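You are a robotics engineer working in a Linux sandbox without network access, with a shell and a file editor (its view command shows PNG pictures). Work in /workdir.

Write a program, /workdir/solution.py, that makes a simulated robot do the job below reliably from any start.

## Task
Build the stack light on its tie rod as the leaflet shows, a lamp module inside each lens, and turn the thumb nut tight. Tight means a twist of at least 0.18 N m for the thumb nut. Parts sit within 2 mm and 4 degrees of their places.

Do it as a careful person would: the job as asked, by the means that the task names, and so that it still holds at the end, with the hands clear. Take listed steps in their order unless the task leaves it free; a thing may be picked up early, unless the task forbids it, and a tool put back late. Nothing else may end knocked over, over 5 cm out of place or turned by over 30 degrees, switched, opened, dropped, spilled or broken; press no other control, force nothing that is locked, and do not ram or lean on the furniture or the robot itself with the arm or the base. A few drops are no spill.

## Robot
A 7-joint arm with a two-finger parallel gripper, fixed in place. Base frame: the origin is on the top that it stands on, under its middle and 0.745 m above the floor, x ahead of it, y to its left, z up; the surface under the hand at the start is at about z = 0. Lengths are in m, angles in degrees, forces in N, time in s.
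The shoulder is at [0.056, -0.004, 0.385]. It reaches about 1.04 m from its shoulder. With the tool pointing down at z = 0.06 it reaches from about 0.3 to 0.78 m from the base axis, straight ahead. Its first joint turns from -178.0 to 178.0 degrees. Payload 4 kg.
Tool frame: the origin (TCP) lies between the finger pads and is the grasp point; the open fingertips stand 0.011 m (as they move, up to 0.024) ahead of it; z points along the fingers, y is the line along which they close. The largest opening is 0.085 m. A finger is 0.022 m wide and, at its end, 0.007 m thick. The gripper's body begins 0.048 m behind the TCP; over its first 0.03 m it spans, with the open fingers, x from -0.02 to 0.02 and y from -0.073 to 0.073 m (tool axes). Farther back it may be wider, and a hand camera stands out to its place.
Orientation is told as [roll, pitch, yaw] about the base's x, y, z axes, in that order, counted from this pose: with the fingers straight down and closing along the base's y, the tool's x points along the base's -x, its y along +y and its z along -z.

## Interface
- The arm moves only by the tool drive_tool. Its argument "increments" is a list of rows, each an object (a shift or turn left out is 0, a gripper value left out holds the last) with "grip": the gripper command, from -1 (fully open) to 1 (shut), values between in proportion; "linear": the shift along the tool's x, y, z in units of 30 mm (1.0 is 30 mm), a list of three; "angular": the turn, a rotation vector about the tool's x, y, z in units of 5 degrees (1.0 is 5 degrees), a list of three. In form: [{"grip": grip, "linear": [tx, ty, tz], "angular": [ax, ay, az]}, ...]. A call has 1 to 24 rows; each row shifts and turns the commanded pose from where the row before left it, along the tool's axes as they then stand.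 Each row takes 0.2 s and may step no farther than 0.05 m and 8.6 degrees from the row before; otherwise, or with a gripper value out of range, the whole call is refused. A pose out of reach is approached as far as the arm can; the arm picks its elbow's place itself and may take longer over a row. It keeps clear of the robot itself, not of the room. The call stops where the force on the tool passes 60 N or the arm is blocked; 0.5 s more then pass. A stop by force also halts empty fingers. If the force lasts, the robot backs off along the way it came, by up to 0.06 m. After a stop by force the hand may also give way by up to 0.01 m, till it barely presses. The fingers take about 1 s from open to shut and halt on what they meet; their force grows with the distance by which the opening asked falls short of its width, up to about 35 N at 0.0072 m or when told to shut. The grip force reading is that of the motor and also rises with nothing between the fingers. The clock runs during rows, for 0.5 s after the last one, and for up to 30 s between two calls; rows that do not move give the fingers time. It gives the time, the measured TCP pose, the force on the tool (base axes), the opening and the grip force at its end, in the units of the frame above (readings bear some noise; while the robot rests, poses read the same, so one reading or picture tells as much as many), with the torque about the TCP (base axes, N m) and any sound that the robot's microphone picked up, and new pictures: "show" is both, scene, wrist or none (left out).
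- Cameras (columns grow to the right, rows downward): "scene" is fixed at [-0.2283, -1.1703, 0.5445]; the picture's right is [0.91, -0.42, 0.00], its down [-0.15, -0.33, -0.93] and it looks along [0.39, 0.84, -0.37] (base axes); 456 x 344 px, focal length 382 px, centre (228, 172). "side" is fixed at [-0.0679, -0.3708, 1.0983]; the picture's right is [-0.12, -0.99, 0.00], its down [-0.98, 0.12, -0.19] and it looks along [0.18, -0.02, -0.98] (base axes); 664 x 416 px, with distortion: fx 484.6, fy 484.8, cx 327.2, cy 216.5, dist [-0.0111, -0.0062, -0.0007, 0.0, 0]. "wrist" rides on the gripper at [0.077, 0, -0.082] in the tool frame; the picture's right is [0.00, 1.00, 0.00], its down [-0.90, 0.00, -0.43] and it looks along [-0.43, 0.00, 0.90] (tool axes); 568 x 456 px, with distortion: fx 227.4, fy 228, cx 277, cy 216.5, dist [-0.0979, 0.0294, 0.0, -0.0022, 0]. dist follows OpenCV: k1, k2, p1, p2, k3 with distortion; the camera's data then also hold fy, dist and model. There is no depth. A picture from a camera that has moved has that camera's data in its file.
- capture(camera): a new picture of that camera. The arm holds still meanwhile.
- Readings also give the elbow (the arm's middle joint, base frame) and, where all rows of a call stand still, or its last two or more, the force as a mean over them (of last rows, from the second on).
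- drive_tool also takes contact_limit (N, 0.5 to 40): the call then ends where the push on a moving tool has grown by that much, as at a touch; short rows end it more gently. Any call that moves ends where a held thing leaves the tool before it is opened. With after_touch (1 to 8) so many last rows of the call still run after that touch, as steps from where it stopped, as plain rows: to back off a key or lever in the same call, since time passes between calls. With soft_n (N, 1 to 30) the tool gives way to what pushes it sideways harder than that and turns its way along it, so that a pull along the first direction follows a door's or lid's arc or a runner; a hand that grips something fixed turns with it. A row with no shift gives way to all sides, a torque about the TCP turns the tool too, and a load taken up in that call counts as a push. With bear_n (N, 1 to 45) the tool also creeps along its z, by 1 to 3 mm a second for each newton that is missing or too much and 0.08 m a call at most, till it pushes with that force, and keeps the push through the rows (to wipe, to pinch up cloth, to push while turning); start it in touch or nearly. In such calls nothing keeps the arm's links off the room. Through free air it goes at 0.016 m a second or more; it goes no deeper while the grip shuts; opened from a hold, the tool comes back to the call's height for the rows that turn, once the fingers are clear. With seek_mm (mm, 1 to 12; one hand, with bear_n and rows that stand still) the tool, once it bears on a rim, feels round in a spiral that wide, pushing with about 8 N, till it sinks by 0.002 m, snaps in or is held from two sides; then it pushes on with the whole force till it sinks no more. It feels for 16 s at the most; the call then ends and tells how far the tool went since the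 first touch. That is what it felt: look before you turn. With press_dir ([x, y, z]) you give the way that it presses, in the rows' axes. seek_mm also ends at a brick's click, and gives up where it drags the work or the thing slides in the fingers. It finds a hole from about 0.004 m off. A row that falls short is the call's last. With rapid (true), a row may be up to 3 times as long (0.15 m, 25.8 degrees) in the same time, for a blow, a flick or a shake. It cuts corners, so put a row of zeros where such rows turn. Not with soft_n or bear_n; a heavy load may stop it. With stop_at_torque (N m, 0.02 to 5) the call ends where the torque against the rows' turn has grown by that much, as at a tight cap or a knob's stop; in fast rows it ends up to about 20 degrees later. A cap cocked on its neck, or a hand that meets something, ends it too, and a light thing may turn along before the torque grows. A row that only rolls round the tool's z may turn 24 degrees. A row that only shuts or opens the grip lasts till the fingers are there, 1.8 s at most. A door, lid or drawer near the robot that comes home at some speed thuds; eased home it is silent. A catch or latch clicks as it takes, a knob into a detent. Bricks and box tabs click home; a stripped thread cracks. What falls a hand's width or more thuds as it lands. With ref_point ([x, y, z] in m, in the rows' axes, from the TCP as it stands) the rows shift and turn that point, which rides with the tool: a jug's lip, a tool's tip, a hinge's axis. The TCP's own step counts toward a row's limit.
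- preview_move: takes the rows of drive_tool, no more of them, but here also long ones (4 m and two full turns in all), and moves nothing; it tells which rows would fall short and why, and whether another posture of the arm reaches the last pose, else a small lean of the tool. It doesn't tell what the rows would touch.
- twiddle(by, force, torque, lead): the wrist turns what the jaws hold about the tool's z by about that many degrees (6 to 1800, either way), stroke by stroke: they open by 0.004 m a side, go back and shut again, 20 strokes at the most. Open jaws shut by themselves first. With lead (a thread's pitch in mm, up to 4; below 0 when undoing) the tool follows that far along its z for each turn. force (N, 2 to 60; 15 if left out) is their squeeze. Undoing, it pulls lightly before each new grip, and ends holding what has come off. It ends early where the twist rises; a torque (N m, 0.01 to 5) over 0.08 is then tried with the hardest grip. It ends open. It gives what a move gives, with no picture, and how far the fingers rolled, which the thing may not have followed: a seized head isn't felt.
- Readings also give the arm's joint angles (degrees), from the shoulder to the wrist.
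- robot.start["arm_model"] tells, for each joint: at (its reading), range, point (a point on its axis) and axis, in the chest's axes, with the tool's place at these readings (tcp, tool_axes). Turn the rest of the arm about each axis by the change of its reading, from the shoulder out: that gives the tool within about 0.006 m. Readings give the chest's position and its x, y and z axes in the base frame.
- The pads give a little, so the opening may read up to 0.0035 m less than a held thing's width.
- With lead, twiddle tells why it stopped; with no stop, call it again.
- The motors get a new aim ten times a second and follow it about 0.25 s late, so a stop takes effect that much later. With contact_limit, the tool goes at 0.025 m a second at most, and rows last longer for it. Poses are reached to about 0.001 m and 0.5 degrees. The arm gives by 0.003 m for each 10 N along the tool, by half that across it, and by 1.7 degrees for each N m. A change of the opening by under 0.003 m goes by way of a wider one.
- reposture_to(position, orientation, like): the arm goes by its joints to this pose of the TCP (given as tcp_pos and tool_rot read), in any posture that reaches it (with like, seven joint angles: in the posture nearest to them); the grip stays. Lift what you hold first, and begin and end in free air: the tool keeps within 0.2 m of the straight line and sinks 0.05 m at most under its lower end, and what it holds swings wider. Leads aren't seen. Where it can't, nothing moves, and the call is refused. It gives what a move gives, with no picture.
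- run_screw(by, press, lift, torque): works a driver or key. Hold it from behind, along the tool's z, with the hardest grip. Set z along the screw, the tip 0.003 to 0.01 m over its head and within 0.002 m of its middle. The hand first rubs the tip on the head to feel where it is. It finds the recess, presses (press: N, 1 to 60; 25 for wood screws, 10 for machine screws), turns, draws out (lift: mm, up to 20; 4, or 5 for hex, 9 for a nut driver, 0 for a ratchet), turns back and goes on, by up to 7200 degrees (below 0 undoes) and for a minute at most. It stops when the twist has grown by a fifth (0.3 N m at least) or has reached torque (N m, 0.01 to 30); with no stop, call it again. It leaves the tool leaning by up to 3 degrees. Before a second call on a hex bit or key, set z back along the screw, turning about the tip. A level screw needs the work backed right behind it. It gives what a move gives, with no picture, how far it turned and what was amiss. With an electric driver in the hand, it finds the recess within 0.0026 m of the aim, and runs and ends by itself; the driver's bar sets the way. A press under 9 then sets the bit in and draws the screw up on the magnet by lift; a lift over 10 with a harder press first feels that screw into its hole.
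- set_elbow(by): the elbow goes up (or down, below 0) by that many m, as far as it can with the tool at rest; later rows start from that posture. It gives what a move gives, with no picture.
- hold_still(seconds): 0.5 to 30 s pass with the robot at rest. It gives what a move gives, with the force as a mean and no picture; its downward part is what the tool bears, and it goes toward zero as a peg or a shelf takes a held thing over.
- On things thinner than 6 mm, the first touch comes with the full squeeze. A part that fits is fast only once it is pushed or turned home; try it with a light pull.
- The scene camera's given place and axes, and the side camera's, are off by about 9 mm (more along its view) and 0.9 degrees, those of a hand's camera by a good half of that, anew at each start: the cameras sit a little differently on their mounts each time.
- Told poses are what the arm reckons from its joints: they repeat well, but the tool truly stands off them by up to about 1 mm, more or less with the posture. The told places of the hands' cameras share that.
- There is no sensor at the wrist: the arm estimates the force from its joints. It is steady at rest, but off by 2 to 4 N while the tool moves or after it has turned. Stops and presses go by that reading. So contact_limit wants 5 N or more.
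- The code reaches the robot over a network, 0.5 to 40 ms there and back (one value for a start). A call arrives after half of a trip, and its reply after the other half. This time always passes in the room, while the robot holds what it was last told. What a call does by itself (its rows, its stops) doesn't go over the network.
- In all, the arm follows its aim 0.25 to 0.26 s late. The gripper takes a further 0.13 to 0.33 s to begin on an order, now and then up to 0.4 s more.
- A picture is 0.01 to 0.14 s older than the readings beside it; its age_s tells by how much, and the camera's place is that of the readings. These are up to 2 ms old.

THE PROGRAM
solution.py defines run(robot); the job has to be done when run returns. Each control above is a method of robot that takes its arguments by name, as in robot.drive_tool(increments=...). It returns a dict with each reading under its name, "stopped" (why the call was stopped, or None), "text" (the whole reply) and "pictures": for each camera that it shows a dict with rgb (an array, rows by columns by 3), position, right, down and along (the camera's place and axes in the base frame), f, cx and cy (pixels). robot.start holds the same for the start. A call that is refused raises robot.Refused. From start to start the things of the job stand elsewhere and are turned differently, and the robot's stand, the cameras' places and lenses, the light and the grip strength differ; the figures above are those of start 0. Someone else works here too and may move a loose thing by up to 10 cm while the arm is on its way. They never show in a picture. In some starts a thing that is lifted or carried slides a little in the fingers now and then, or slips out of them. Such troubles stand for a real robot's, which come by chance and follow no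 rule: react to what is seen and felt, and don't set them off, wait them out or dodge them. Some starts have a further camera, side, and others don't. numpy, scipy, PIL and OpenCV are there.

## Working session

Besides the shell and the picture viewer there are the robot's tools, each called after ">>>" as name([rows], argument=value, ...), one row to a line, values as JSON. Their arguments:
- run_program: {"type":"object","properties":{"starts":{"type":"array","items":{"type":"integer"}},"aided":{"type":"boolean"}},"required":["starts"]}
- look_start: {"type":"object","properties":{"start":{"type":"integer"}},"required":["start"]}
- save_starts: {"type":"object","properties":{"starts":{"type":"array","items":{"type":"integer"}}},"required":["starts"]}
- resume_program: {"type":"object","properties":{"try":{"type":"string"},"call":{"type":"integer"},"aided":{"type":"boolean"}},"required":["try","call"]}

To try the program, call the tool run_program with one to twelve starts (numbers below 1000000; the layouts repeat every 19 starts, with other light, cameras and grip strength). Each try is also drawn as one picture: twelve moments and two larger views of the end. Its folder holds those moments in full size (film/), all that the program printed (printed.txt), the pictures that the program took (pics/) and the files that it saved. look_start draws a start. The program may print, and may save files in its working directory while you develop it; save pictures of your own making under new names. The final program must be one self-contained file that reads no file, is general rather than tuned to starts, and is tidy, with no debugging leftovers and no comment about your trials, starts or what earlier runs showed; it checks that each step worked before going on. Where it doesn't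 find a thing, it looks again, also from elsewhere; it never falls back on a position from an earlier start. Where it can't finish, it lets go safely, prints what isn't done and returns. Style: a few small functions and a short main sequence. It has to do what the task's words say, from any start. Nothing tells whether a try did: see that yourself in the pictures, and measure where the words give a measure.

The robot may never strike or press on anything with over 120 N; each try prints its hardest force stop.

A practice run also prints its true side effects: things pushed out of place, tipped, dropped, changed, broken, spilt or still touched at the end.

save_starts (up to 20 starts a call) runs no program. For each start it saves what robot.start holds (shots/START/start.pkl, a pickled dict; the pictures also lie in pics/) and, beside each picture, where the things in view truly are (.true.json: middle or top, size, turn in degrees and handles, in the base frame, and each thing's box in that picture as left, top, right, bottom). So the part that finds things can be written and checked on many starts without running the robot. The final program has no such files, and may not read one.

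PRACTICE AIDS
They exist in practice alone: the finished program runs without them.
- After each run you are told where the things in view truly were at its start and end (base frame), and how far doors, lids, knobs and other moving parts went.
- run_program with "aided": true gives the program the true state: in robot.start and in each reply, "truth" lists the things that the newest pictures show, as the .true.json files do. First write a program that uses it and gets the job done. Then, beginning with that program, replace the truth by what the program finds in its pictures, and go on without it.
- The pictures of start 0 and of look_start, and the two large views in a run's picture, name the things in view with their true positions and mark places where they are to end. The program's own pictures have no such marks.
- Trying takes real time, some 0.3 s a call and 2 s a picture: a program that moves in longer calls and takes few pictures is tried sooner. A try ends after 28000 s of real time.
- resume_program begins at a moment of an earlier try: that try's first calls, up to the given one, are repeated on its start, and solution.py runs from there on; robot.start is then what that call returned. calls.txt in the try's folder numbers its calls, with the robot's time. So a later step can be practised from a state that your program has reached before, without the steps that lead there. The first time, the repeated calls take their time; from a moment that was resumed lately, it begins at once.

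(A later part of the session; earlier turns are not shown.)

```bash
cd /workdir && cat dev/vision.py
```

```text
class Kind:
    """A round part: its colour class, the circles (radius, height in mm) of its outline, and where its top points."""

    def __init__(self, name, colour, circles):
        self.name, self.colour, self.upright, self.up = name, colour, self, UP
        self.shell = np.vstack([circle(*c, count=120) for c in circles]) / 1000
        self.radius, _, self.height = self.shell.max(axis=0)
        self.middle = UP * (self.shell[0, 2] + self.height) / 2

    def turned(self, heading, tilt):
        """The same part after a tumble."""
        kind, turn = copy.copy(self), Rotation.from_euler("ZY", [heading, tilt], degrees=True)
        shell = turn.apply(self.shell - self.middle)
        kind.middle, kind.height = -shell[:, 2].min() * UP, np.ptp(shell[:, 2])
        kind.shell, kind.up = shell + kind.middle, turn.apply(self.up)
        return kind

    def tumbled(self):
        """The other ways in which the part can come to rest."""
        if self in (COVER, NUT):
            return [self.turned(heading, 90) for heading in range(0, 360, 30)] + [self.turned(0, 180)]
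        return [self.turned(heading, 90) for heading in range(0, 180, 30)]

    def width(self, axes):
        return np.ptp(self.shell @ axes[:, 1])

    def lies(self):
        return abs(self.up[2]) < 0.5


def circle(radius, height, count=36):
    angles = np.linspace(0, 2 * np.pi, count, endpoint=False)
    return np.column_stack([radius * np.cos(angles), radius * np.sin(angles), np.full(count, height)])


BASE = Kind("base", "dark", [(23.5, 33), (23.5, 60), (20, 63.5), (18.5, 65)])
LAMP = Kind("lamp module", "pale", [(13.5, 0), (13.5, 21)])
SPACER = Kind("tier spacer", "dark", [(18.5, 0), (23.5, 5), (23.5, 13), (18.5, 18)])
COVER = Kind("top cover", "dark", [(18.5, 0), (23.5, 5), (23.5, 16.5)])
NUT = Kind("thumb nut", "yellow", [(6.5, 0), (12.1, 5), (12.1, 14)])
LENSES = [Kind(name + " lens", colour, [(23, 0), (23, 32)])
          for name, colour in [("white", "pale"), ("green", "green"), ("yellow", "yellow"), ("red", "red")]]
KINDS = [BASE, LAMP, SPACER, COVER, NUT] + LENSES
BENCH_BLUE = np.array([0.71, 0.88, 1.0], np.float32)
COMPASS = circle(1, 0, 48)[:, :2]


def hue(rgb):
    return np.log(rgb[..., :2] / rgb[..., 2:])


def bench_colour(rgb):
    """The colour that the bare bench would have at each pixel."""
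    blue = (abs(hue(rgb / BENCH_BLUE)) < [0.17, 0.1]).all(axis=2) & (rgb[..., 2] > 60)
    usual = np.median(rgb[blue], axis=0) if blue.any() else 180 * BENCH_BLUE
    blue &= np.linalg.norm(hue(rgb / usual), axis=2) < 0.06
    sums = cv2.GaussianBlur(np.dstack([rgb * blue[..., None], blue]), (0, 0), 20)
    return (sums[..., :3] + 0.01 * usual) / (sums[..., 3:] + 0.01)


class View:
    """A picture of the hand camera. mount is the shift and turn by which the camera sits off its told place."""

    def __init__(self, picture, mount):
        self.picture, self.mount = picture, mount
        rgb = cv2.GaussianBlur(picture["rgb"].astype(np.float32), (0, 0), 0.7) + 4
        tone = rgb / bench_colour(rgb)
        red, green = hue(tone).transpose(2, 0, 1)
        self.light = tone.mean(axis=2)
        self.masks = {"bench": (np.hypot(red, green) < 0.085) & (self.light > 0.4), "red": red - green > 0.65,
                      "green": green - red > 0.25, "yellow": (green > 0.36) & (abs(red - green - 0.32) < 0.32)}
        grey = ~np.any(list(self.masks.values()), axis=0)
        self.masks.update(dark=grey & (self.light < 0.62), pale=grey & (self.light > 0.62) & (red > 0),
                          bluish=np.hypot(red, green) < 0.17)
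        balanced = tone * BENCH_BLUE
        self.tint = balanced[..., :2] - balanced[..., 2:]

    def camera(self):
        axes = np.array([self.picture[k] for k in ("right", "down", "along")]).T
        return self.picture["position"] + axes @ self.mount[:3], axes @ cv2.Rodrigues(self.mount[3:])[0]

    def distort(self, xy):
        k1, k2, p1, p2, k3 = self.picture["dist"][:5]
        r2 = (xy**2).sum(axis=-1, keepdims=True)
        xy = xy * (1 + r2 * (k1 + r2 * (k2 + r2 * k3)) + 2 * xy @ [[p2], [p1]]) + r2 * [p2, p1]
        return xy * [self.picture["f"], self.picture["fy"]] + [self.picture["cx"] - 0.5, self.picture["cy"] - 0.5]

    def project(self, points):
        eye, axes = self.camera()
        seen = (points - eye) @ axes
        return self.distort(np.clip(seen[..., :2] / np.maximum(seen[..., 2:], 1e-6), -3, 3))

    def ground(self, pixel, height):
        """The point at this height that a pixel shows."""
        xy = np.zeros(2)
        for _ in range(8):
            xy += (pixel - self.distort(xy)) / self.picture["f"]
        eye, axes = self.camera()
        ray = axes @ np.r_[xy, 1]
        return eye + ray * (height - eye[2]) / min(ray[2], -0.01)

    def sample(self, image, pixels):
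        pixels = np.float32(pixels)
        values = cv2.remap(np.float32(image), pixels.reshape(-1, *pixels.shape[-2:]), None, cv2.INTER_LINEAR)
        return values.reshape(pixels.shape[:-1] + image.shape[2:])

    def at(self, image, points):
        return self.sample(image, self.project(points))

    def share(self, colour, points):
        return self.at(self.masks[colour], points).mean()

    def outline(self, shell):
        """Points spread evenly along the rim of a convex shape as the picture shows it."""
        rim = shell[(self.project(shell) @ COMPASS.T).argmax(axis=0)]
        rim = np.vstack([rim, rim[0]])
        way = np.r_[0, np.linalg.norm(np.diff(self.project(rim), axis=0), axis=1).cumsum()]
        return np.column_stack([np.interp(np.arange(48) / 48 * way[-1], way, column) for column in rim.T])

    def edges(self, kind, pixels, outward, span):
        """How far outside the outline's pixels the picture's edges lie, and which of them stand clear."""
        image, behind = (self.light[..., None], "pale") if kind is BASE else (self.tint, "bluish")
        steps = np.arange(-span, span + 0.01, 0.125)
        strips = self.sample(image, pixels[:, None] + outward[:, None] * steps[:, None])
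        if kind.upright is LAMP:
            strips = np.minimum(strips, 0.03)
        slopes = np.linalg.norm(ndimage.gaussian_filter1d(strips, 4, axis=1, order=1, mode="nearest"), axis=2)
        offsets = steps[slopes.argmax(axis=1)]
        beyond = self.sample(self.masks[behind], pixels + outward * (offsets[:, None] + 3.5))
        return offsets, (beyond > 0.5) & (slopes.max(axis=1) > 0.0015)

    def fit(self, kind, spot):
        """Slides a part's outline onto the edges; gives the share of it that agrees, how the part lies, and where."""
        for span in (5, 5, 2.5, 2.5):
            points = self.outline(kind.shell + spot)
            pixels = self.project(points)
            outward = (np.roll(pixels, -1, axis=0) - np.roll(pixels, 1, axis=0)) @ [[0, -1], [1, 0]]
            outward /= np.linalg.norm(outward, axis=1, keepdims=True) + 1e-9
            offsets, clear = self.edges(kind, pixels, outward, span)
            nudges = [[0.001, 0, 0], [0, 0.001, 0], np.cross(UP, points - spot) * np.radians(3) * kind.lies()]
            moves = [((self.project(points + nudge) - pixels) * outward).sum(axis=1) for nudge in nudges]
            rates, weights = np.column_stack([*moves, np.ones(len(pixels))]), clear
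            for _ in range(6):
                shift = np.linalg.solve(rates.T * weights @ rates + 0.01 * np.eye(4), rates.T * weights @ offsets)
                weights = clear / (1 + ((offsets - rates @ shift) / 0.5)**2)
            x, y, turn, swell = shift.clip(-8, 8)
            kind, spot = kind.turned(3 * turn, 0) if kind.lies() else kind, spot + np.array([x, y, 0]) / 1000
        self.bloat = swell  #DEV
        return weights.mean() * (-1.6 < swell < 1.1), kind, spot

    def looks_like(self, kind, spot):
        """Tells apart things with the same outline."""
        part, middle = kind.upright, spot + kind.middle
        body = middle + np.vstack([size * (kind.shell[::4] - kind.middle) for size in np.arange(0.1, 1, 0.2)])
        if part is BASE:
            return self.share("pale", spot + circle(0.038, 0)) > 0.3 and self.share("bench", spot + circle(0.075, 0)) > 0.25
        red, green = self.at(self.tint, body if kind.lies() else middle + circle(0.0217, 0)).mean(axis=0) > 0.05
        wall = ["pale", "green", "red", "yellow"][2 * red + green]
        if kind.lies():
            plain, diodes = self.share(kind.colour, body), (self.at(self.tint, body).min(axis=1) > 0.14).mean()
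            return (plain > 0.85 and wall == kind.colour) if part in LENSES else (plain > 0.55 and (diodes > 0.03 or part is not LAMP))
        if part in LENSES:
            return wall == kind.colour and self.share("bench", middle + circle(0.002, 0)) > 0.5
        top = (self.fit(NUT, spot)[2] if part is NUT else spot) + kind.height * UP
        bore, face, rim = (np.median(self.at(self.light, top + circle(r, 0))) for r in (0.002, 0.009, 0.019))
        if part in (SPACER, COVER):
            return wall == "pale" and (face > rim + 0.33) == (kind is COVER) and self.share("bench", top + circle(0.011, 0)) < 0.3
        brass = self.share("yellow", body) > 0.22 * self.at(self.masks["yellow"] | (self.light < 1.1), body).mean()
        face_lights = self.at(self.light, top + np.vstack([circle(r, 0) for r in (0.006, 0.0075, 0.009, 0.01)]))
        flat = face_lights.std() < 0.15 * face_lights.mean()
        return bore < 0.95 * face and (brass and flat == (kind is NUT) if part is NUT else face > 1.1 and not brass)

    def confirm(self, kind, spot):
        """The exact place of a thing that should stand about here, or None."""
        agreement, kind, spot = self.fit(kind, spot)
        return spot if agreement > 0.25 and self.looks_like(kind, spot) else None

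    def find(self, kinds, least=0.5):
        """The fits of all things of these kinds that the picture shows on the bench."""
        eye, fits, things = self.camera()[0], [], []
        patches = {colour: blobs(self.masks[colour]) for colour in {kind.colour for kind in kinds}}
        silhouettes = blobs(~self.masks["bench"])
        for kind in kinds:
            for pixel, area in patches[kind.colour] + silhouettes:
                spot = self.ground(pixel, kind.middle[2]) - kind.middle
                if np.linalg.norm(eye - spot) < 1.4 * eye[2]:
                    due = cv2.contourArea(cv2.convexHull(np.float32(self.project(kind.shell[::5] + spot))))
                    if 0.45 * due < area < 1.9 * due:
                        fits.append(self.fit(kind, spot))
        for agreement, kind, spot in sorted(fits, key=lambda fit: -fit[0]):
            taken = any(near(spot, s, max(kind.radius, k.radius) + 0.005) for _, k, s in things)
            if agreement > least and not taken and self.looks_like(kind, spot):
                things.append((agreement, kind, spot))
        return things


def blobs(mask):
    """The middle and the area of each patch in a mask, and of each round lobe of a patch."""
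    contours = cv2.findContours(np.uint8(mask), cv2.RETR_LIST, cv2.CHAIN_APPROX_SIMPLE)[0]
    moments = [cv2.moments(cv2.convexHull(contour)) for contour in contours]
    found = [(np.array([m["m10"], m["m01"]]) / m["m00"], m["m00"]) for m in moments if 30 < m["m00"] < 20000]
    depth = ndimage.gaussian_filter(ndimage.distance_transform_edt(cv2.medianBlur(np.uint8(mask), 9)), 1)
    for row, column in np.argwhere((depth == ndimage.maximum_filter(depth, 5)) & (depth > 4)):
        if all(np.linalg.norm(pixel - [column, row]) > 3 for pixel, _ in found):
            found.append((np.array([column, row]), 4 * (depth[row, column] + 1)**2))
    return found


def near(spot, other, distance=0.02):
    return np.linalg.norm((spot - other)[..., :2], axis=-1) < distance


def calibrate(views, mount):
    """Sets the camera's mount so that all views put each thing in the same place."""
    def disagreement(guess):
        mount[:] = guess / 1000
        places = np.array([view.ground(pixel, kind.middle[2]) for view, kind, pixel, _ in sights])
        return 1000 * np.concatenate([places[i, :2] - places[j, :2] for i, j in pairs] + [mount / 20])

    for _ in range(2):
        sights = [(view, kind, view.project(spot + kind.middle), spot)
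                  for view in views for _, kind, spot in view.find(KINDS)]
        pairs = [(i, j) for i, a in enumerate(sights) for j, b in enumerate(sights[:i])
                 if a[1] is b[1] and near(a[3], b[3], 0.025)]
        mount[:] = least_squares(disagreement, 1000 * mount, loss="soft_l1", f_scale=0.5).x / 1000
    print('mount', np.round(mount * 1000, 1), len(sights), np.median(abs(disagreement(mount * 1000))))  #DEV
```

```bash
cd /workdir && cat dev/job.py
```

```text
CELL = 0.004
GRID = np.dstack(np.mgrid[-0.5:1.1:CELL, -1.1:1.1:CELL, 0:1])
LEVELS = np.array([0, 0.01, 0.023, 0.036, 0.055, 0.08, 0.11, 0.15, 0.2, 0.25, 0.3])
STAND_MIDDLE, STAND_HALF = [-0.01, 0.045, 0], [0.135, 0.17, 0.1]
AMPLE, HOPELESS = 0.012, -0.15
PLAY = 0.014
LIFT = 0.0025
ROD_TIP = 0.234
STACK = [(kind, seat + 0.04 * tier) for tier, lens in enumerate(LENSES)
         for kind, seat in [(LAMP, 0.065), (lens, 0.06), (SPACER if tier < 3 else COVER, 0.087)]] + [(NUT, 0.229)]
NUT_DOWN = 0.223
TIGHT = 0.18


class Bench:
    """What the hand camera has shown: the rod, the loose parts, and how high anything else may stand."""

    def __init__(self, robot):
        self.robot, self.mount, self.rod, self.rod_axes = robot, np.zeros(6), None, None
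        self.todo, self.parts, self.tried, self.fallen = list(STACK), [], [], set()
        self.heights = np.where(near(GRID, SHOULDER, 0.38), 0.11, 1.0)

    def view(self):
        return View(self.robot.capture(camera="wrist")["pictures"]["wrist"], self.mount)

    def axes_for(self, kind):
        """The hand's attitude at the rod: upright for the nut, else leaning so that the rod passes the palm."""
        return attitude(np.arctan2(*(self.rod - SHOULDER)[1::-1]), 0) if kind is NUT else self.rod_axes

    def forget(self, spot):
        self.parts = [part for part in self.parts if not near(part[1], spot)]

    def may_have_landed(self, kind, spot):
        taken = any(near(spot, s) and k.upright is not kind.upright for k, s in self.parts)
        return kind.upright in self.fallen and not taken and not self.heights[near(GRID, spot, CELL)].any()

    def learn(self, view):
        bare, plate = ndimage.binary_erosion(view.masks["bench"]), near(GRID, self.rod, 0.068)
        for level in LEVELS:
            seen = view.at(bare, GRID + level * UP) > 0.99
            self.heights[seen & (self.heights > level)] = level
        loose = {kind for kind, _ in self.todo}
        for agreement, kind, spot in view.find(sum((k.tumbled() for k in loose & self.fallen), list(loose)), least=0.3):
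            least = 0.5 + 0.2 * kind.lies() - 0.2 * self.may_have_landed(kind, spot)
            if agreement > least and near(spot, self.rod, 0.6) and not near(spot, self.rod, 0.05):
                self.forget(spot)
                self.parts.append((kind, spot))
                self.heights[near(GRID, spot, kind.radius + np.where(plate, 0.004, 0.014))] = 0
        self.heights[plate & (self.heights > 0)] = LEVELS[1]

    def room(self, target):
        """For each level and cell, the distance to the nearest thing that stands higher, the target aside."""
        heights = self.heights
        for radius, height, spot in [(k.radius, k.height, s) for k, s in self.parts] + [(BASE.radius, ROD_TIP, self.rod)]:
            if target is None or not near(spot, target):
                heights = np.maximum(heights, height * near(GRID, spot, radius + CELL / 2))
        return CELL * np.array([cv2.distanceTransform(np.uint8(heights <= level), cv2.DIST_L2, 5) for level in LEVELS])


def hand_points(width):
    """Points that fill the hand and wrist at this opening, in the tool's axes."""
    boxes = [(-0.011, 0.011, width / 2 + 0.008, 0.006, 0.022), (-0.011, 0.011, width / 2 + 0.015, -0.024, 0.006),
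             (-0.014, 0.014, width / 2 + 0.034, -0.048, -0.024),
             (-0.02, 0.02, 0.073, -0.1, -0.048), (-0.056, 0.097, 0.02, -0.12, -0.08),
             (-0.048, 0.08, 0.05, -0.25, -0.1), (-0.07, 0.07, 0.08, -0.38, -0.25)]
    return np.vstack([np.stack(np.meshgrid(*(np.linspace(a, b, int((b - a) / 0.012) + 2) for a, b in
                                             [(x0, x1), (-y, y), (z0, z1)])), axis=-1).reshape(-1, 3)
                      for x0, x1, y, z0, z1 in boxes])


OPEN_HAND = hand_points(WIDE)


def above(pos):
    return np.r_[pos[:2], TRAVEL_Z]


def hold_point(width, axes):
    """From the middle of a held part's underside to the TCP. The pads' lowest point is on the part's axis."""
    return LIFT * UP - axes @ [-0.011 * np.sign(axes[2, 0].round(1)), 0, fingertip(width)]


def headings(kind, lean):
    """The headings from which a part can be gripped."""
    if not kind.lies():
        return np.radians(np.arange(0, 360, 5)) if lean or kind.up is UP else []
    heading = np.arctan2(kind.up[1], kind.up[0])
    return heading + np.radians([0, 90, 180, 270])


def rights(kind, heading, lean):
    """Whether a lying part, gripped so, comes upright when the hand tips as it does in set_down."""
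    along = kind.up @ attitude(heading, 0)[:, 0] * (-1 if lean else 1)
    return along > 0.5 or (along < -0.5 and kind.upright not in (COVER, NUT))


def approach(arm, bench, kind, spot, lean):
    """The best attitude for holding a part at this spot, and its merit: mostly the room around the hand."""
    room, hand, options = bench.room(spot), hand_points(2 * kind.radius + PLAY), [(-np.inf, None)]
    handy_swing = to_polar(arm.pos, arm.axes)[3] if lean > 0 else 0.8 * (lean < 0)
    for heading in headings(kind, lean):
        axes = attitude(heading, lean)
        pos = spot + hold_point(kind.width(axes), axes)
        if all(in_reach(p, axes) for p in np.linspace(pos, above(pos), 3)):
            points = pos + hand @ axes.T
            cells = np.clip(np.round((points - GRID[0, 0])[:, :2] / CELL).astype(int), 0, np.array(GRID.shape[:2]) - 1)
            gaps = np.minimum(room[np.searchsorted(LEVELS[1:], points[:, 2]), cells[:, 0], cells[:, 1]], AMPLE)
            clashes = (gaps == 0).sum() + 3 * (abs(pos + OPEN_HAND @ axes.T - STAND_MIDDLE) < STAND_HALF).all(axis=1).sum()
            detour = abs(to_polar(pos, axes)[3] - handy_swing)
            cramp = 1 - min(abs(posture(pos, axes)[5]), 35) / 35
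            repeats = sum(near(spot, s) and axes[:, 1] @ a[:, 1] > 0.95 for s, a in bench.tried)
            regrips = kind.lies() and not rights(kind, heading, lean)
            options.append((gaps.min() - 0.001 * clashes - 0.002 * detour - 0.004 * (cramp + repeats) - 0.011 * regrips, axes))
    return max(options, key=lambda option: option[0])


def look_around(arm, bench, centre):
    """Yields views from a ring of places over the bench."""
    for angle, swing in [(45, 1), (None, 1.2), (135, 1), (180, 1), (-135, -1), (-45, -1), (None, -1.2)]:
        spot = centre if angle is None else centre + 0.17 * attitude(arm.free_bearing + np.radians(angle), 0)[:, 0]
        poses = [(above(spot), attitude(heading, LEAN)) for heading in np.radians(np.arange(0, 360, 10))]
        poses = [pose for pose in poses if in_reach(*pose)]
        if poses and arm.travel(*min(poses, key=lambda pose: abs(to_polar(*pose)[3] - swing))):
            yield bench.view()


def find_base(arm, bench):
    """Looks down from high up, turning farther and farther, until the base shows."""
    views = []
    for bearing in np.clip(arm.free_bearing + np.radians([0, 30, 60, -30, -60, -100, 100]), -2.3, 1.7):
        pose = from_polar(bearing, 0.33, 0.455, 0, 0)
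        if not arm.reposture(*pose):
            arm.sweep(to_polar(*pose))
        views.append(bench.view())
        for _, _, bench.rod in views[-1].find([BASE]):
            arm.free_bearing = np.arctan2(*(bench.rod - SHOULDER)[1::-1])
            return views
    raise Setback("the base with the tie rod is nowhere to be seen")


def measure_rod(bench, view):
    agreement, _, spot = view.fit(BASE, bench.rod)
    print('rod', np.round(spot * 1000, 1), agreement, view.bloat)  #DEV
    if agreement > 0.35:
        bench.rod = spot


def survey(arm, bench):
    """Maps the bench, calibrates the camera and settles the attitude in which parts go onto the rod."""
    views = find_base(arm, bench)
    views += look_around(arm, bench, bench.rod)
    calibrate(views, bench.mount)
    bench.rod = np.median([spot for view in views for _, _, spot in view.find([BASE])], axis=0)
    print('rod', np.round(bench.rod * 1000, 1))  #DEV
    for view in views:
        bench.learn(view)
    axes = bench.rod_axes = approach(arm, bench, SPACER, bench.rod + BASE.height * UP, LEAN)[1]
    pos = bench.rod + hold_point(2 * SPACER.radius, axes)
    arm.travel(above(pos), axes)
    for height in (0.18, 0.11):
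        arm.feel(pos + height * UP, 0.02)
        views.append(bench.view())
    calibrate(views, bench.mount)
    for view in views[-2:]:
        measure_rod(bench, view)


def choose(arm, bench, wanted, wanted_lean):
    """The handiest part of the wanted kind: how it lies, its spot, and the hand's lean and axes for it."""
    views = look_around(arm, bench, bench.rod)
    while not any(kind.upright is wanted for kind, _ in bench.parts):
        arm.grip(WIDE)
        view = next(views, None)
        if view is None:
            raise Setback(f"no {wanted.name} is to be seen")
        bench.learn(view)
    options = [(*approach(arm, bench, kind, spot, lean), kind, spot, lean)
               for kind, spot in bench.parts if kind.upright is wanted for lean in (LEAN, 0)]
    merit, axes, kind, spot, lean = max(options, key=lambda o: o[0] + 0.011 * (o[2] is wanted and o[4] == wanted_lean))
    print('plan', kind.name, np.round(spot * 1000, 1), kind.up.round(1), round(lean, 1), merit)  #DEV
    if merit < HOPELESS:
        bench.forget(spot)
        raise Setback(f"the {kind.name} is out of reach")
    return kind, spot, axes


def go_over(arm, pos, axes):
    if not arm.travel(above(pos), axes):
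        raise Setback("the arm was held up on its way")


def pick(arm, bench, wanted, lean):
    """Grips a part on the bench; gives how it lies and the middle of its underside in the tool's axes."""
    for _ in range(6):
        kind, spot, axes = choose(arm, bench, wanted, lean)
        hold = hold_point(kind.width(axes), axes)
        settled = arm.stands_over(spot + hold, axes, 0.3)
        go_over(arm, spot + hold, axes)
        if settled:
            break
        view = bench.view()
        if view.confirm(kind, spot) is None:
            bench.forget(spot)
        bench.learn(view)
    else:
        raise Setback(f"the {kind.name} does not stay in one place")
    bench.tried.append((spot, axes))
    arm.grip(2 * kind.radius + PLAY)
    arm.line(spot + hold + 0.055 * UP)
    view = bench.view()
    print('close', kind.name, np.round(view.fit(kind, spot)[2] * 1000, 1), view.fit(kind, spot)[0].round(2), view.bloat.round(2))  #DEV
    bench.forget(spot)
    spot = view.confirm(kind, spot)
    if spot is None:
        raise Setback(f"the {kind.name} is not where it was")
    arm.line(spot + hold + 0.048 * UP)
    arm.feel(spot + hold, 0.005)
    if arm.pos[2] > hold[2] + 0.005:
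        raise Setback(f"the hand met something beside the {kind.name}")
    arm.grip(kind.width(axes) - SQUEEZE)
    if not arm.holds():
        raise Setback(f"the fingers missed the {kind.name}")
    return kind, axes.T @ (spot - arm.true_pos) * [1, 0, 1]


def free_spots(bench):
    """Spots around the rod with the most bare bench about them."""
    room = np.where(near(GRID, bench.rod, 0.25) & ~near(GRID, SHOULDER, 0.33), bench.room(None)[0], 0)[::12, ::12]
    return GRID[::12, ::12][room >= min(0.06, 0.8 * room.max())]


def set_down(arm, bench, kind):
    """Stands the held part on a free patch of the bench. A tumbled one is turned toward upright on the way."""
    width, lean = kind.width(arm.axes), to_polar(arm.pos, arm.axes)[4].round(1)
    load = (kind.shell - hold_point(width, arm.axes)) @ arm.axes
    if kind.up is not UP:
        lean = BACK_LEAN if lean > 0 else LEAN
    _, axes, spot = max([(*approach(arm, bench, kind.upright, spot, lean), spot) for spot in free_spots(bench)], key=lambda o: o[0])
    print('set down', kind.name, spot, lean, _)  #DEV
    if axes is None:
        raise Setback(f"there is no room to put the {kind.name} down")
    pos = spot - np.r_[(load @ axes.T).mean(axis=0)[:2], (np.vstack([load, hand_points(width)]) @ axes[2]).min() - 0.001]
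    go_over(arm, pos, axes)
    if arm.line(pos + 0.04 * UP):
        arm.feel(pos, 0.005)
    arm.grip(width + PLAY)
    bench.parts.append((kind.upright, spot))


def fetch(arm, bench, wanted, lean):
    """Takes a part upright at this lean, after moving or turning it where it lies badly; gives the grasp."""
    for _ in range(5):
        kind, grasp = pick(arm, bench, wanted, lean)
        if kind is wanted and abs(to_polar(arm.pos, arm.axes)[4] - lean) < 0.1:
            return grasp
        set_down(arm, bench, kind)
    raise Setback(f"the {wanted.name} cannot be taken upright")


def check_held(arm, bench, kind, grasp):  #DEV
    view = bench.view()  #DEV
    nominal = arm.true_pos + arm.true_axes @ grasp  #DEV
    agreement, _, spot = view.fit(kind, nominal)  #DEV
    A = attitude(to_polar(arm.pos, arm.axes)[[0, 3]].sum(), 0).T * [[1], [-1], [-1]]  #DEV
    print('held', kind.name, np.round(A @ (spot - nominal) * 1000, 1), round(agreement, 2), round(view.bloat, 2), 'TRUE', [(np.round(A @ (t['centre'] - nominal - kind.middle) * 1000).tolist(), t['tilt']) for t in arm.robot.truth or [] if t['name'] == kind.name and np.linalg.norm(t['centre'] - nominal) < 0.03])  #DEV


def slide_on(arm, bench, kind, seat):
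    """Fetches a part and lowers it over the rod until it rests at about its seat. The nut is started on its thread."""
    grasp, axes = fetch(arm, bench, kind, 0 if kind is NUT else LEAN), bench.axes_for(kind)
    pos = bench.rod - axes @ grasp
    go_over(arm, pos, axes)
    arm.line(pos + (ROD_TIP + 0.02) * UP, 0.02)
    check_held(arm, bench, kind, grasp)  #DEV
    for again in range(3):
        if again:
            arm.seek(grasp)
            pos[:2] = arm.pos[:2]
        if arm.pos[2] < pos[2] + seat + 0.01 or arm.feel(pos + (seat + 0.01) * UP, 0.01, force=14):
            arm.feel(pos + (seat - 0.004) * UP, force=10)
        gap = arm.true_pos[2] - pos[2] - seat
        print('SEAT', kind.name, round(gap * 1000, 1), arm.opening)  #DEV
        if not arm.holds():
            raise Setback(f"the {kind.name} slipped out of the fingers")
        if gap < 0.0015:
            break
        check_held(arm, bench, kind, grasp)  #DEV
    if gap > 0.01:
        raise Setback(f"the {kind.name} does not go down to its seat")
    if kind is NUT:
        arm.roll(-150, arm.pos[2], bear_n=8)


def press_home(arm, bench, kind, seat):
    """Presses on the stack with a fingertip on each side of the rod; gives how far the part's top stands too high."""
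    axes, width = bench.axes_for(kind), 2 * kind.radius - PLAY
    pos = bench.rod + (seat + kind.height - LIFT) * UP + hold_point(width, axes)
    arm.grip(2 * kind.radius + PLAY)
    if not arm.stands_over(pos, axes, 0.02):
        go_over(arm, pos, axes)
    arm.feel(pos + 0.012 * UP, 0.01, force=14)
    arm.grip(width)
    arm.feel(pos - 0.01 * UP)
    gap = arm.true_pos[2] - pos[2]
    print('PRESS', kind.name, round(gap * 1000, 1))  #DEV
    arm.feel(arm.pos - 0.04 * axes[:, 2], 0.01, force=14)
    return gap


def wind_back(arm):
    """Goes round the nut with open fingers for a new stroke."""
    arm.grip(2 * NUT.radius + PLAY)
    arm.roll(90, NUT_DOWN + hold_point(2 * NUT.radius, arm.axes)[2])


def tighten(arm, bench):
    """Runs the nut down and tells whether it came tight. Where the pads slip first, it gets a turn in the hardest grip."""
    arm.grip(2 * NUT.radius + PLAY)
    arm.feel(bench.rod + NUT_DOWN * UP + hold_point(2 * NUT.radius, arm.axes), 0.005)
    for _ in range(18):
        wind_back(arm)
        arm.note(arm.robot.twiddle(by=180, force=15, torque=TIGHT + 0.07, lead=1.0))
        why = arm.reply["stopped"] or ""
        if why: print('twiddle', _, why, arm.pos[2])  #DEV
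        tight = "torque asked" in why
        for twist in re.findall(r"([\d.]+) N m", why):
            tight = float(twist) > TIGHT
            wind_back(arm)
            arm.grip(0)
            arm.roll(0, arm.pos[2], steps=24)
        if tight or "nothing" in why:
            break
    return tight and press_home(arm, bench, NUT, NUT_DOWN) < 0.002


def take_off(arm, bench, kind, height):
    """Takes a part that sits badly off the rod again."""
    pos = bench.rod + height * UP + hold_point(2 * kind.radius, arm.axes)
    arm.grip(WIDE)
    arm.feel(pos + (kind.height + 0.012) * UP, 0.01)
    arm.feel(pos, 0.005)
    arm.grip(2 * kind.radius - SQUEEZE)
    attempt(3, empty_hand, arm, bench, kind)


def empty_hand(arm, bench, kind):
    """Puts down what the hand still holds, and looks from above for what has fallen."""
    bench.fallen.add(kind)
    if arm.holds() and arm.feel(above(arm.pos), 0.01, force=25):
        set_down(arm, bench, kind)
    arm.grip(2 * kind.radius + PLAY)
    arm.rise()
    arm.grip(WIDE)
    bench.learn(bench.view())


def attempt(tries, step, arm, *details):
    """Runs a step until it goes through, and tells whether it did."""
    for _ in range(tries):
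        try:
            step(arm, *details)
            return True
        except (Setback, arm.robot.Refused) as setback:
            print("Setback:", setback)
    return False


def assemble(arm, bench, kind, seat):
    """Puts a part on the rod and makes sure by touch that it is in its place."""
    if not attempt(1, slide_on, arm, bench, kind, seat):
        attempt(3, empty_hand, arm, bench, kind)
    gap = press_home(arm, bench, kind, seat)
    if not -0.004 < gap < 0.002 or (kind is NUT and not tighten(arm, bench)):
        if gap > -0.008:
            take_off(arm, bench, kind, seat + gap)
        raise Setback(f"the {kind.name} is not in its place")


def run(robot):
    arm, bench = Arm(robot), Bench(robot)
    if attempt(2, survey, arm, bench):
        while bench.todo and attempt(8, assemble, arm, bench, *bench.todo[0]):
            bench.todo.pop(0)
    attempt(2, Arm.rise, arm)
    if bench.todo:
        print("Not done: still to be fitted are", ", ".join(kind.name for kind, _ in bench.todo))
```

```bash
cd /workdir && cat dev/lib.py dev/v11.py dev/v12.py dev/v5.py dev/spy.py dev/drop.py dev/drops.py dev/sum.py dev/ed.py; ls; ls runs 2>/dev/null | tail -30
```

```text
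import pickle,glob,time,sys,types,re
exec(open('dev/motion.py').read()+open('dev/vision.py').read()+open('dev/job.py').read())
np.set_printoptions(precision=2,suppress=True,linewidth=170)
def load(run):
    run=glob.glob(f'runs/{run}')[0]
    S=pickle.load(open(run+'/shots.pkl','rb')); m=re.findall(r'mount \[([^\]]*)\]',open(run+'/printed.txt').read())
    return S,np.array(m[-1].split(),float)/1000 if m else np.zeros(6)
def crop(v,pts,centre,half=40,z=6,dots=()):
    c=v.project(centre).round().astype(int); im=np.pad(v.picture['rgb'],((half,half),(half,half),(0,0)))[c[1]:c[1]+2*half,c[0]:c[0]+2*half]
    im=cv2.resize(im,None,fx=z,fy=z,interpolation=cv2.INTER_CUBIC)
    for P,col in ((v.project(pts) if len(pts) else [],(255,0,255)),(dots,(0,255,0))):
        for q in P: cv2.circle(im,tuple(((q-c+half+.5)*z).astype(int).tolist()),1,col,-1)
    return im
def save(ims,cols,name='pics/a.png'):
    ims=list(ims)
    while len(ims)%cols: ims.append(ims[0]*0)
    cv2.imwrite(name,np.vstack([np.hstack(ims[r:r+cols]) for r in range(0,len(ims),cols)])[...,::-1])
# v11.py RUN name from to : why is a part not found
exec(open('dev/lib.py').read())
ims=[]
for arg in sys.argv[1:]:
  run,name,a,b=arg.split(','); S,m=load(run); k=[k for k in KINDS if name in k.name][0]
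  for i in range(int(a),int(b)):
    p=S[i]; v=View(p,m); eye=v.camera()[0]
    for t in p['truth']:
        c=np.array(t['centre'])
        if t['name']!=k.name or c[2]>.05: continue
        F=[v.fit(q,v.ground(v.project(c),q.middle[2])-q.middle) for q in [k]+k.tumbled()]; a_,q,s=max(F,key=lambda f:f[0])
        got=[g.up.round(1) for _,g,s_ in v.find([k]+k.tumbled(),.3) if near(s_,c)]
        print(run,i,t['tilt'],'range %.2f'%(np.linalg.norm(eye-c)/eye[2]),'up %.2f'%F[0][0],v.looks_like(*F[0][1:]),'best %.2f'%a_,q.up.round(1),v.looks_like(q,s),'got',got)
        try: ims.append(crop(v,v.outline(q.shell+s),c,35,3))
        except Exception: pass
save([i for i in ims if i.shape==ims[0].shape],7)
# v12.py RUNGLOB stride: misses and false finds with all variants, by agreement
exec(open('dev/lib.py').read())
import collections
from multiprocessing import Pool
T={k:k.tumbled() for k in KINDS[1:]}
def cls(k,tilt): return 'lying' if 80<tilt<100 else 'tilted' if 10<tilt<170 else 'inv' if tilt>90 and k in (NUT,COVER) else 'up'
def job(run):
    S,m=load(run[5:]); out=[]; txt=open(run+'/printed.txt').read()
    for i,p in enumerate(S):
        if p['tcp_pos'][2]<.29 or not p['truth'] or 'check_held' in p['tag'] or i%int(sys.argv[2]): continue
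        v=View(p,m); eye=v.camera()[0]; tr=[(k,np.array(t['centre']),cls(k,t['tilt'])) for t in p['truth'] for k in KINDS if k.name==t['name'] and -.1<t['centre'][2]<.04]
        rod=np.array(re.findall(r'rod \[([^\]]*)\]',txt)[-1].split(),float)/1000
        kinds=[k for k in KINDS[1:] if k is not SPACER or not any(c=='inv' for _,_,c in tr)]
        got=[(g,s,a) for a,g,s in v.find(kinds+(sum((T[k] for k in kinds if k is not COVER or not any(q is SPACER for q,_,_ in tr)),[]) if len(sys.argv)<4 else []),0.3) if near(s,rod,.6) and (a>.5 or not g.lies()) and not near(s,rod,.05)]
        for k,c,cl in tr:
            if np.linalg.norm(eye-c)<1.35*eye[2] and v.project(c)[1]<250 and v.project(c).min()>20:
                a=[a for g,s,a in got if near(s,c) and g.upright is k]; out.append(('true',k.name,cl,'none' if not a else 'hi' if a[0]>.5 else 'lo',None))
        for g,s,a in got:
            gc='lying' if g.lies() else 'up' if g.up[2]>0 else 'inv'
            if not any(near(s,c,.012) and g.upright is k and cl in (gc,'tilted') for k,c,cl in tr):
                try: im=crop(v,v.outline(g.shell+s),s+g.middle,30,3); cv2.putText(im,'%s %s %.2f'%(g.name[:6],gc,a),(2,12),0,.45,(255,255,0))
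                except Exception: im=None
                out.append(('false',g.name,gc,'hi' if a>.5 else 'lo',im))
    return out
R=sum(Pool(2).map(job,sorted(glob.glob('runs/'+sys.argv[1]))),[])
D=collections.defaultdict(collections.Counter)
for r in R: D[r[:3]][r[3]]+=1
for k in sorted(D): print(*k,dict(D[k]))
ims=[r[4] for r in R if r[4] is not None and r[4].shape==(180,180,3)]
if ims: save(ims[::len(ims)//40+1],8)
exec(open('dev/lib.py').read())
ims=[]
for run in sorted(glob.glob(f'runs/{sys.argv[1]}*')):
    S,m=load(run[5:]); n=0; ag=[]
    for i,p in enumerate(S):
        if p['tcp_pos'][2]<0.29 or not p['truth']: continue
        v=View(p,m)
        if 1:
            for _,k,s in v.find(KINDS[1:]):
                d=[(np.linalg.norm((t['centre']-s)[:2]),t['name']) for t in p['truth']]; n+=1
                if min(d)[0]>0.005 or min(d)[1]!=k.name:
                    print(run,i,k.name,s,min(d),v.fit(k,s)[0].round(2),v.bloat.round(2)); ims.append(crop(v,v.outline(k.shell+s),s+k.middle,30,4))
                else: ag.append(v.fit(k,s)[0])
    print(run,n,np.percentile(ag,[5,25,50]))
    last={}
    for i,p in enumerate(S):
        for t in p['truth']:
            c=np.array(t['centre'])
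            if c[2]<0.04:
                L=last.setdefault(t['name'],[])
                if not any(np.linalg.norm(c-q)<0.003 for q in L):
                    L.append(c)
                    if len(L)>{'lamp module':4,'tier spacer':3}.get(t['name'],1): print('   new place',p['tag'],t['name'],t['centre'],t['tilt'])
if ims: save(ims[:20],5)


import pickle as _pickle, sys as _sys
class Spy:
    """dev only: logs each call, keeps pictures"""
    def __init__(s, robot):
        s.r = robot; s.start = robot.start; s.Refused = robot.Refused; s.shots = []; s.last = robot.start; s.truth = robot.start.get('truth'); s.n = 0
    def __getattr__(s, name):
        def call(**kw):
            f = _sys._getframe(1); names = []
            while f and f.f_code.co_name not in ('run', '_run'): names.append(f.f_code.co_name); f = f.f_back
            who = '/'.join(n for n in names[::-1] if n not in ('follow', '<lambda>', '<listcomp>', '<genexpr>'))
            try: r = getattr(s.r, name)(**kw)
            except s.Refused as e: print('#', who, name, 'REFUSED', e); raise
            s.n += 1
            if r.get('truth'): s.truth = r['truth']
            if 'tcp_pos' in r:
                s.last = r
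                extra = {k: str(v)[:260] for k, v in r.items() if k not in ('t','tcp_pos','tool_rot','contact_force','mean force','torque','opening','gripper_force','joint angles','stopped','text','truth','pictures','elbow','chest position','chest axes',"joints allow a turn about the tool's z of") and 'as much as was asked' not in str(v)}
                print(f"#{s.n} {who} t{r['t']} p{np.round(np.array(r['tcp_pos'])*1000,1).tolist()} F{r['contact_force']} o{r['opening']*1000:.1f} g{r['gripper_force']:.0f} q{np.round(r['joint angles']).astype(int).tolist()}".replace(', ', ' '), 'STOP' if r['stopped'] else '', extra or '', f"T{r['torque']}" if name == 'twiddle' or 'stop_at_torque' in kw else '')
            for c, p in (r.get('pictures') or {}).items():
                p = dict(p, tag=f"{s.n} {who}", n=s.n, truth=r.get('truth'), tcp_pos=s.last['tcp_pos'], tool_rot=s.last['tool_rot'], opening=s.last['opening']); s.shots.append(p)
                print(f"#{s.n} {who} PIC {len(s.shots)-1}", [(t['name'], t['centre'], t['tilt']) for t in r.get('truth') or [] if 'leaf' not in t['name'] and (t['tilt'] > 2 or np.linalg.norm(np.subtract(t['centre'], s.last['tcp_pos'])) < 0.035)] or '')
            return r
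        return call
_run = run
def run(robot):
    s = Spy(robot)
    try: _run(s)
    except Exception:
        import traceback; print('CRASH', traceback.format_exc())
    finally:
        _pickle.dump(s.shots, open('shots.pkl', 'wb')); print(' ' * 2600)


class Dropper:
    """dev only: lets each carried part fall once"""
    def __init__(s, robot):
        s.r, s.start, s.Refused, s.done, s.left, s.order = robot, robot.start, robot.Refused, set(), None, -1
        s.rng = np.random.default_rng(int(robot.start['pictures']['wrist']['rgb'].sum()))
    def __getattr__(s, name):
        return getattr(s.r, name)
    def drive_tool(s, increments, **kw):
        import sys
        f, frames = sys._getframe(1), {}
        while f: frames[f.f_code.co_name] = f; f = f.f_back
        if 'grip' in increments[0]:
            s.order, s.left = increments[0]['grip'], None
            if 'pick' in frames: s.left = int(s.rng.integers(2, 24))
        elif s.left is not None and not kw and 'pick' not in frames and 'slide_on' in frames:
            item = len(frames['slide_on'].f_locals['bench'].todo)
            if item not in s.done and s.left < len(increments):
                s.done.add(item)
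                if s.rng.random() < DROP_SHARE:
                    rows = increments[:s.left + 3]; rows[s.left] = dict(rows[s.left], grip=s.order - 0.26)
                    s.r.drive_tool(increments=rows); s.r.hold_still(seconds=1.0)
                    r = s.r.drive_tool(increments=[{'grip': s.order}]); r['stopped'] = 'the held thing left the tool'
                    print('DROP', frames['slide_on'].f_locals['kind'].name, s.left, r['tcp_pos']); s.left = None
                    return r
            s.left = max(0, s.left - len(increments))
        return s.r.drive_tool(increments=increments, **kw)
DROP_SHARE = 0.7
_run2 = run
def run(robot):
    _run2(Dropper(robot))
import sys,glob,re,itertools
for run in sorted(glob.glob(f'runs/{sys.argv[1]}*'),key=lambda r:int(r.split('start')[1])):
    print('==',run); n=''; ev=[]
    for l in open(run+'/printed.txt'):
        if m:=re.match(r'#(\d+)',l): n=m.group(1)
        if l.startswith('DROP'): ev.append(f'\n  {n} DROP {l.split()[1]} z{float(l.split()[-1][:-1])*100:.0f}')
        elif l.startswith('set down'): ev.append('down'+l.split()[-2])
        elif l.startswith('Setback') and 'not in its place' not in l and not ('held up' in l and ev and 'DROP' in ev[-1]): ev.append(re.sub(r'Setback: |the |lamp module|tier spacer|\w+ lens|top cover|thumb nut|\n','',l).strip().replace('  ',' ')[:40]+'@'+n)
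        elif l.startswith('PRESS') and float(l.split()[-1])>-8.5: ev.append('OK' if abs(float(l.split()[-1]))<2 else 'PRESS'+l.split()[-1]+'@'+n)
        elif re.match('twiddle|Not done|CRASH',l): ev.append(l.strip()[:70])
    print(' | '.join(ev))
import sys,glob,re,numpy as np
for run in sorted(glob.glob(f'runs/{sys.argv[1]}*'),key=lambda r:int(r.split('start')[1])):
    L=open(run+'/printed.txt').read().split('\n'); print('==',run)
    q=np.array([m.group(1).split() for l in L if (m:=re.search(r' q\[([^\]]*)\]',l))],int); 
    print('  max|q|',abs(q).max(0),'seats',[l.split()[-2] for l in L if l.startswith('SEAT')],'press',[l.split()[-1] for l in L if l.startswith('PRESS')],'gaps',sorted(round(float(l.split()[-1])*1000) for l in L if l.startswith('plan'))[:4],'refused',sum('REFUSED' in l for l in L))
    n=''
    for l in L:
        if m:=re.match(r'#(\d+)',l): n=m.group(1)
        bad=False
        if l.startswith('held'):
            m=re.search(r'TRUE \[\(\[([^\]]*)\], (\d+)',l); bad=m and (abs(np.array(m.group(1).split(','),float)).max()>1.5 or int(m.group(2))>1)
        if bad or re.match(r'Setback|DROP|CRASH|set down|twiddle|Not done|\w*Error|NOTE',l) or 'out of reach' in l or 'sound' in l or 'heard' in l: print('  ',n,l[:int(sys.argv[2]) if len(sys.argv)>2 else 230])
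def sub(path,a,b):
    s=open(path).read(); assert s.count(a)==1,(a,s.count(a)); open(path,'w').write(s.replace(a,b))
def between(path,a,b,new):
    s=open(path).read(); i=s.index(a); j=s.index(b,i) if b else len(s); open(path,'w').write(s[:i]+new+s[j:])
M,V,J='dev/motion.py','dev/vision.py','dev/job.py'
dev
old
pics
runs
shots
solution.py
start0
031_start2
031_start4
032_start2
032_start4
033_start1
033_start10
033_start11
033_start12
033_start13
033_start14
033_start15
033_start16
033_start17
033_start3
033_start7
033_start9
034_start10
034_start14
034_start15
034_start17
035_start18
035_start19
035_start21
035_start23
035_start24
035_start25
035_start27
035_start28
035_start29
035_start30
```

```bash
cd /workdir; python3 dev/v11.py 035_start27,lamp,67,74 035_start29,lamp,71,78
```

```text
035_start27 67 180 range 1.04 up 0.60 True best 0.60 [0. 0. 1.] True got []
035_start27 68 180 range 1.19 up 0.52 True best 0.52 [0. 0. 1.] True got []
035_start27 69 180 range 1.35 up 0.13 False best 0.15 [0.9 0.5 0. ] False got []
035_start27 70 180 range 1.46 up 0.48 True best 0.49 [0.7 0.7 0. ] False got []
035_start27 71 180 range 1.42 up 0.00 False best 0.00 [0. 0. 1.] False got []
035_start27 72 180 range 1.14 up 0.16 True best 0.21 [-1.   0.1  0. ] False got []
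035_start27 73 180 range 1.18 up 0.53 True best 0.53 [0. 0. 1.] True got []
035_start29 71 0 range 0.98 up 0.75 True best 0.75 [0. 0. 1.] True got [array([0., 0., 1.])]
035_start29 72 0 range 1.03 up 0.00 False best 0.19 [-0.3  1.   0. ] False got []
035_start29 73 0 range 0.99 up 0.67 True best 0.67 [0. 0. 1.] True got [array([0., 0., 1.])]
035_start29 74 0 range 1.02 up 0.68 True best 0.68 [0. 0. 1.] True got []
035_start29 75 0 range 1.06 up 0.64 True best 0.64 [0. 0. 1.] True got []
035_start29 76 0 range 1.08 up 0.00 False best 0.00 [0. 0. 1.] False got []
035_start29 77 0 range 1.10 up 0.00 False best 0.00 [0. 0. 1.] False got []
```

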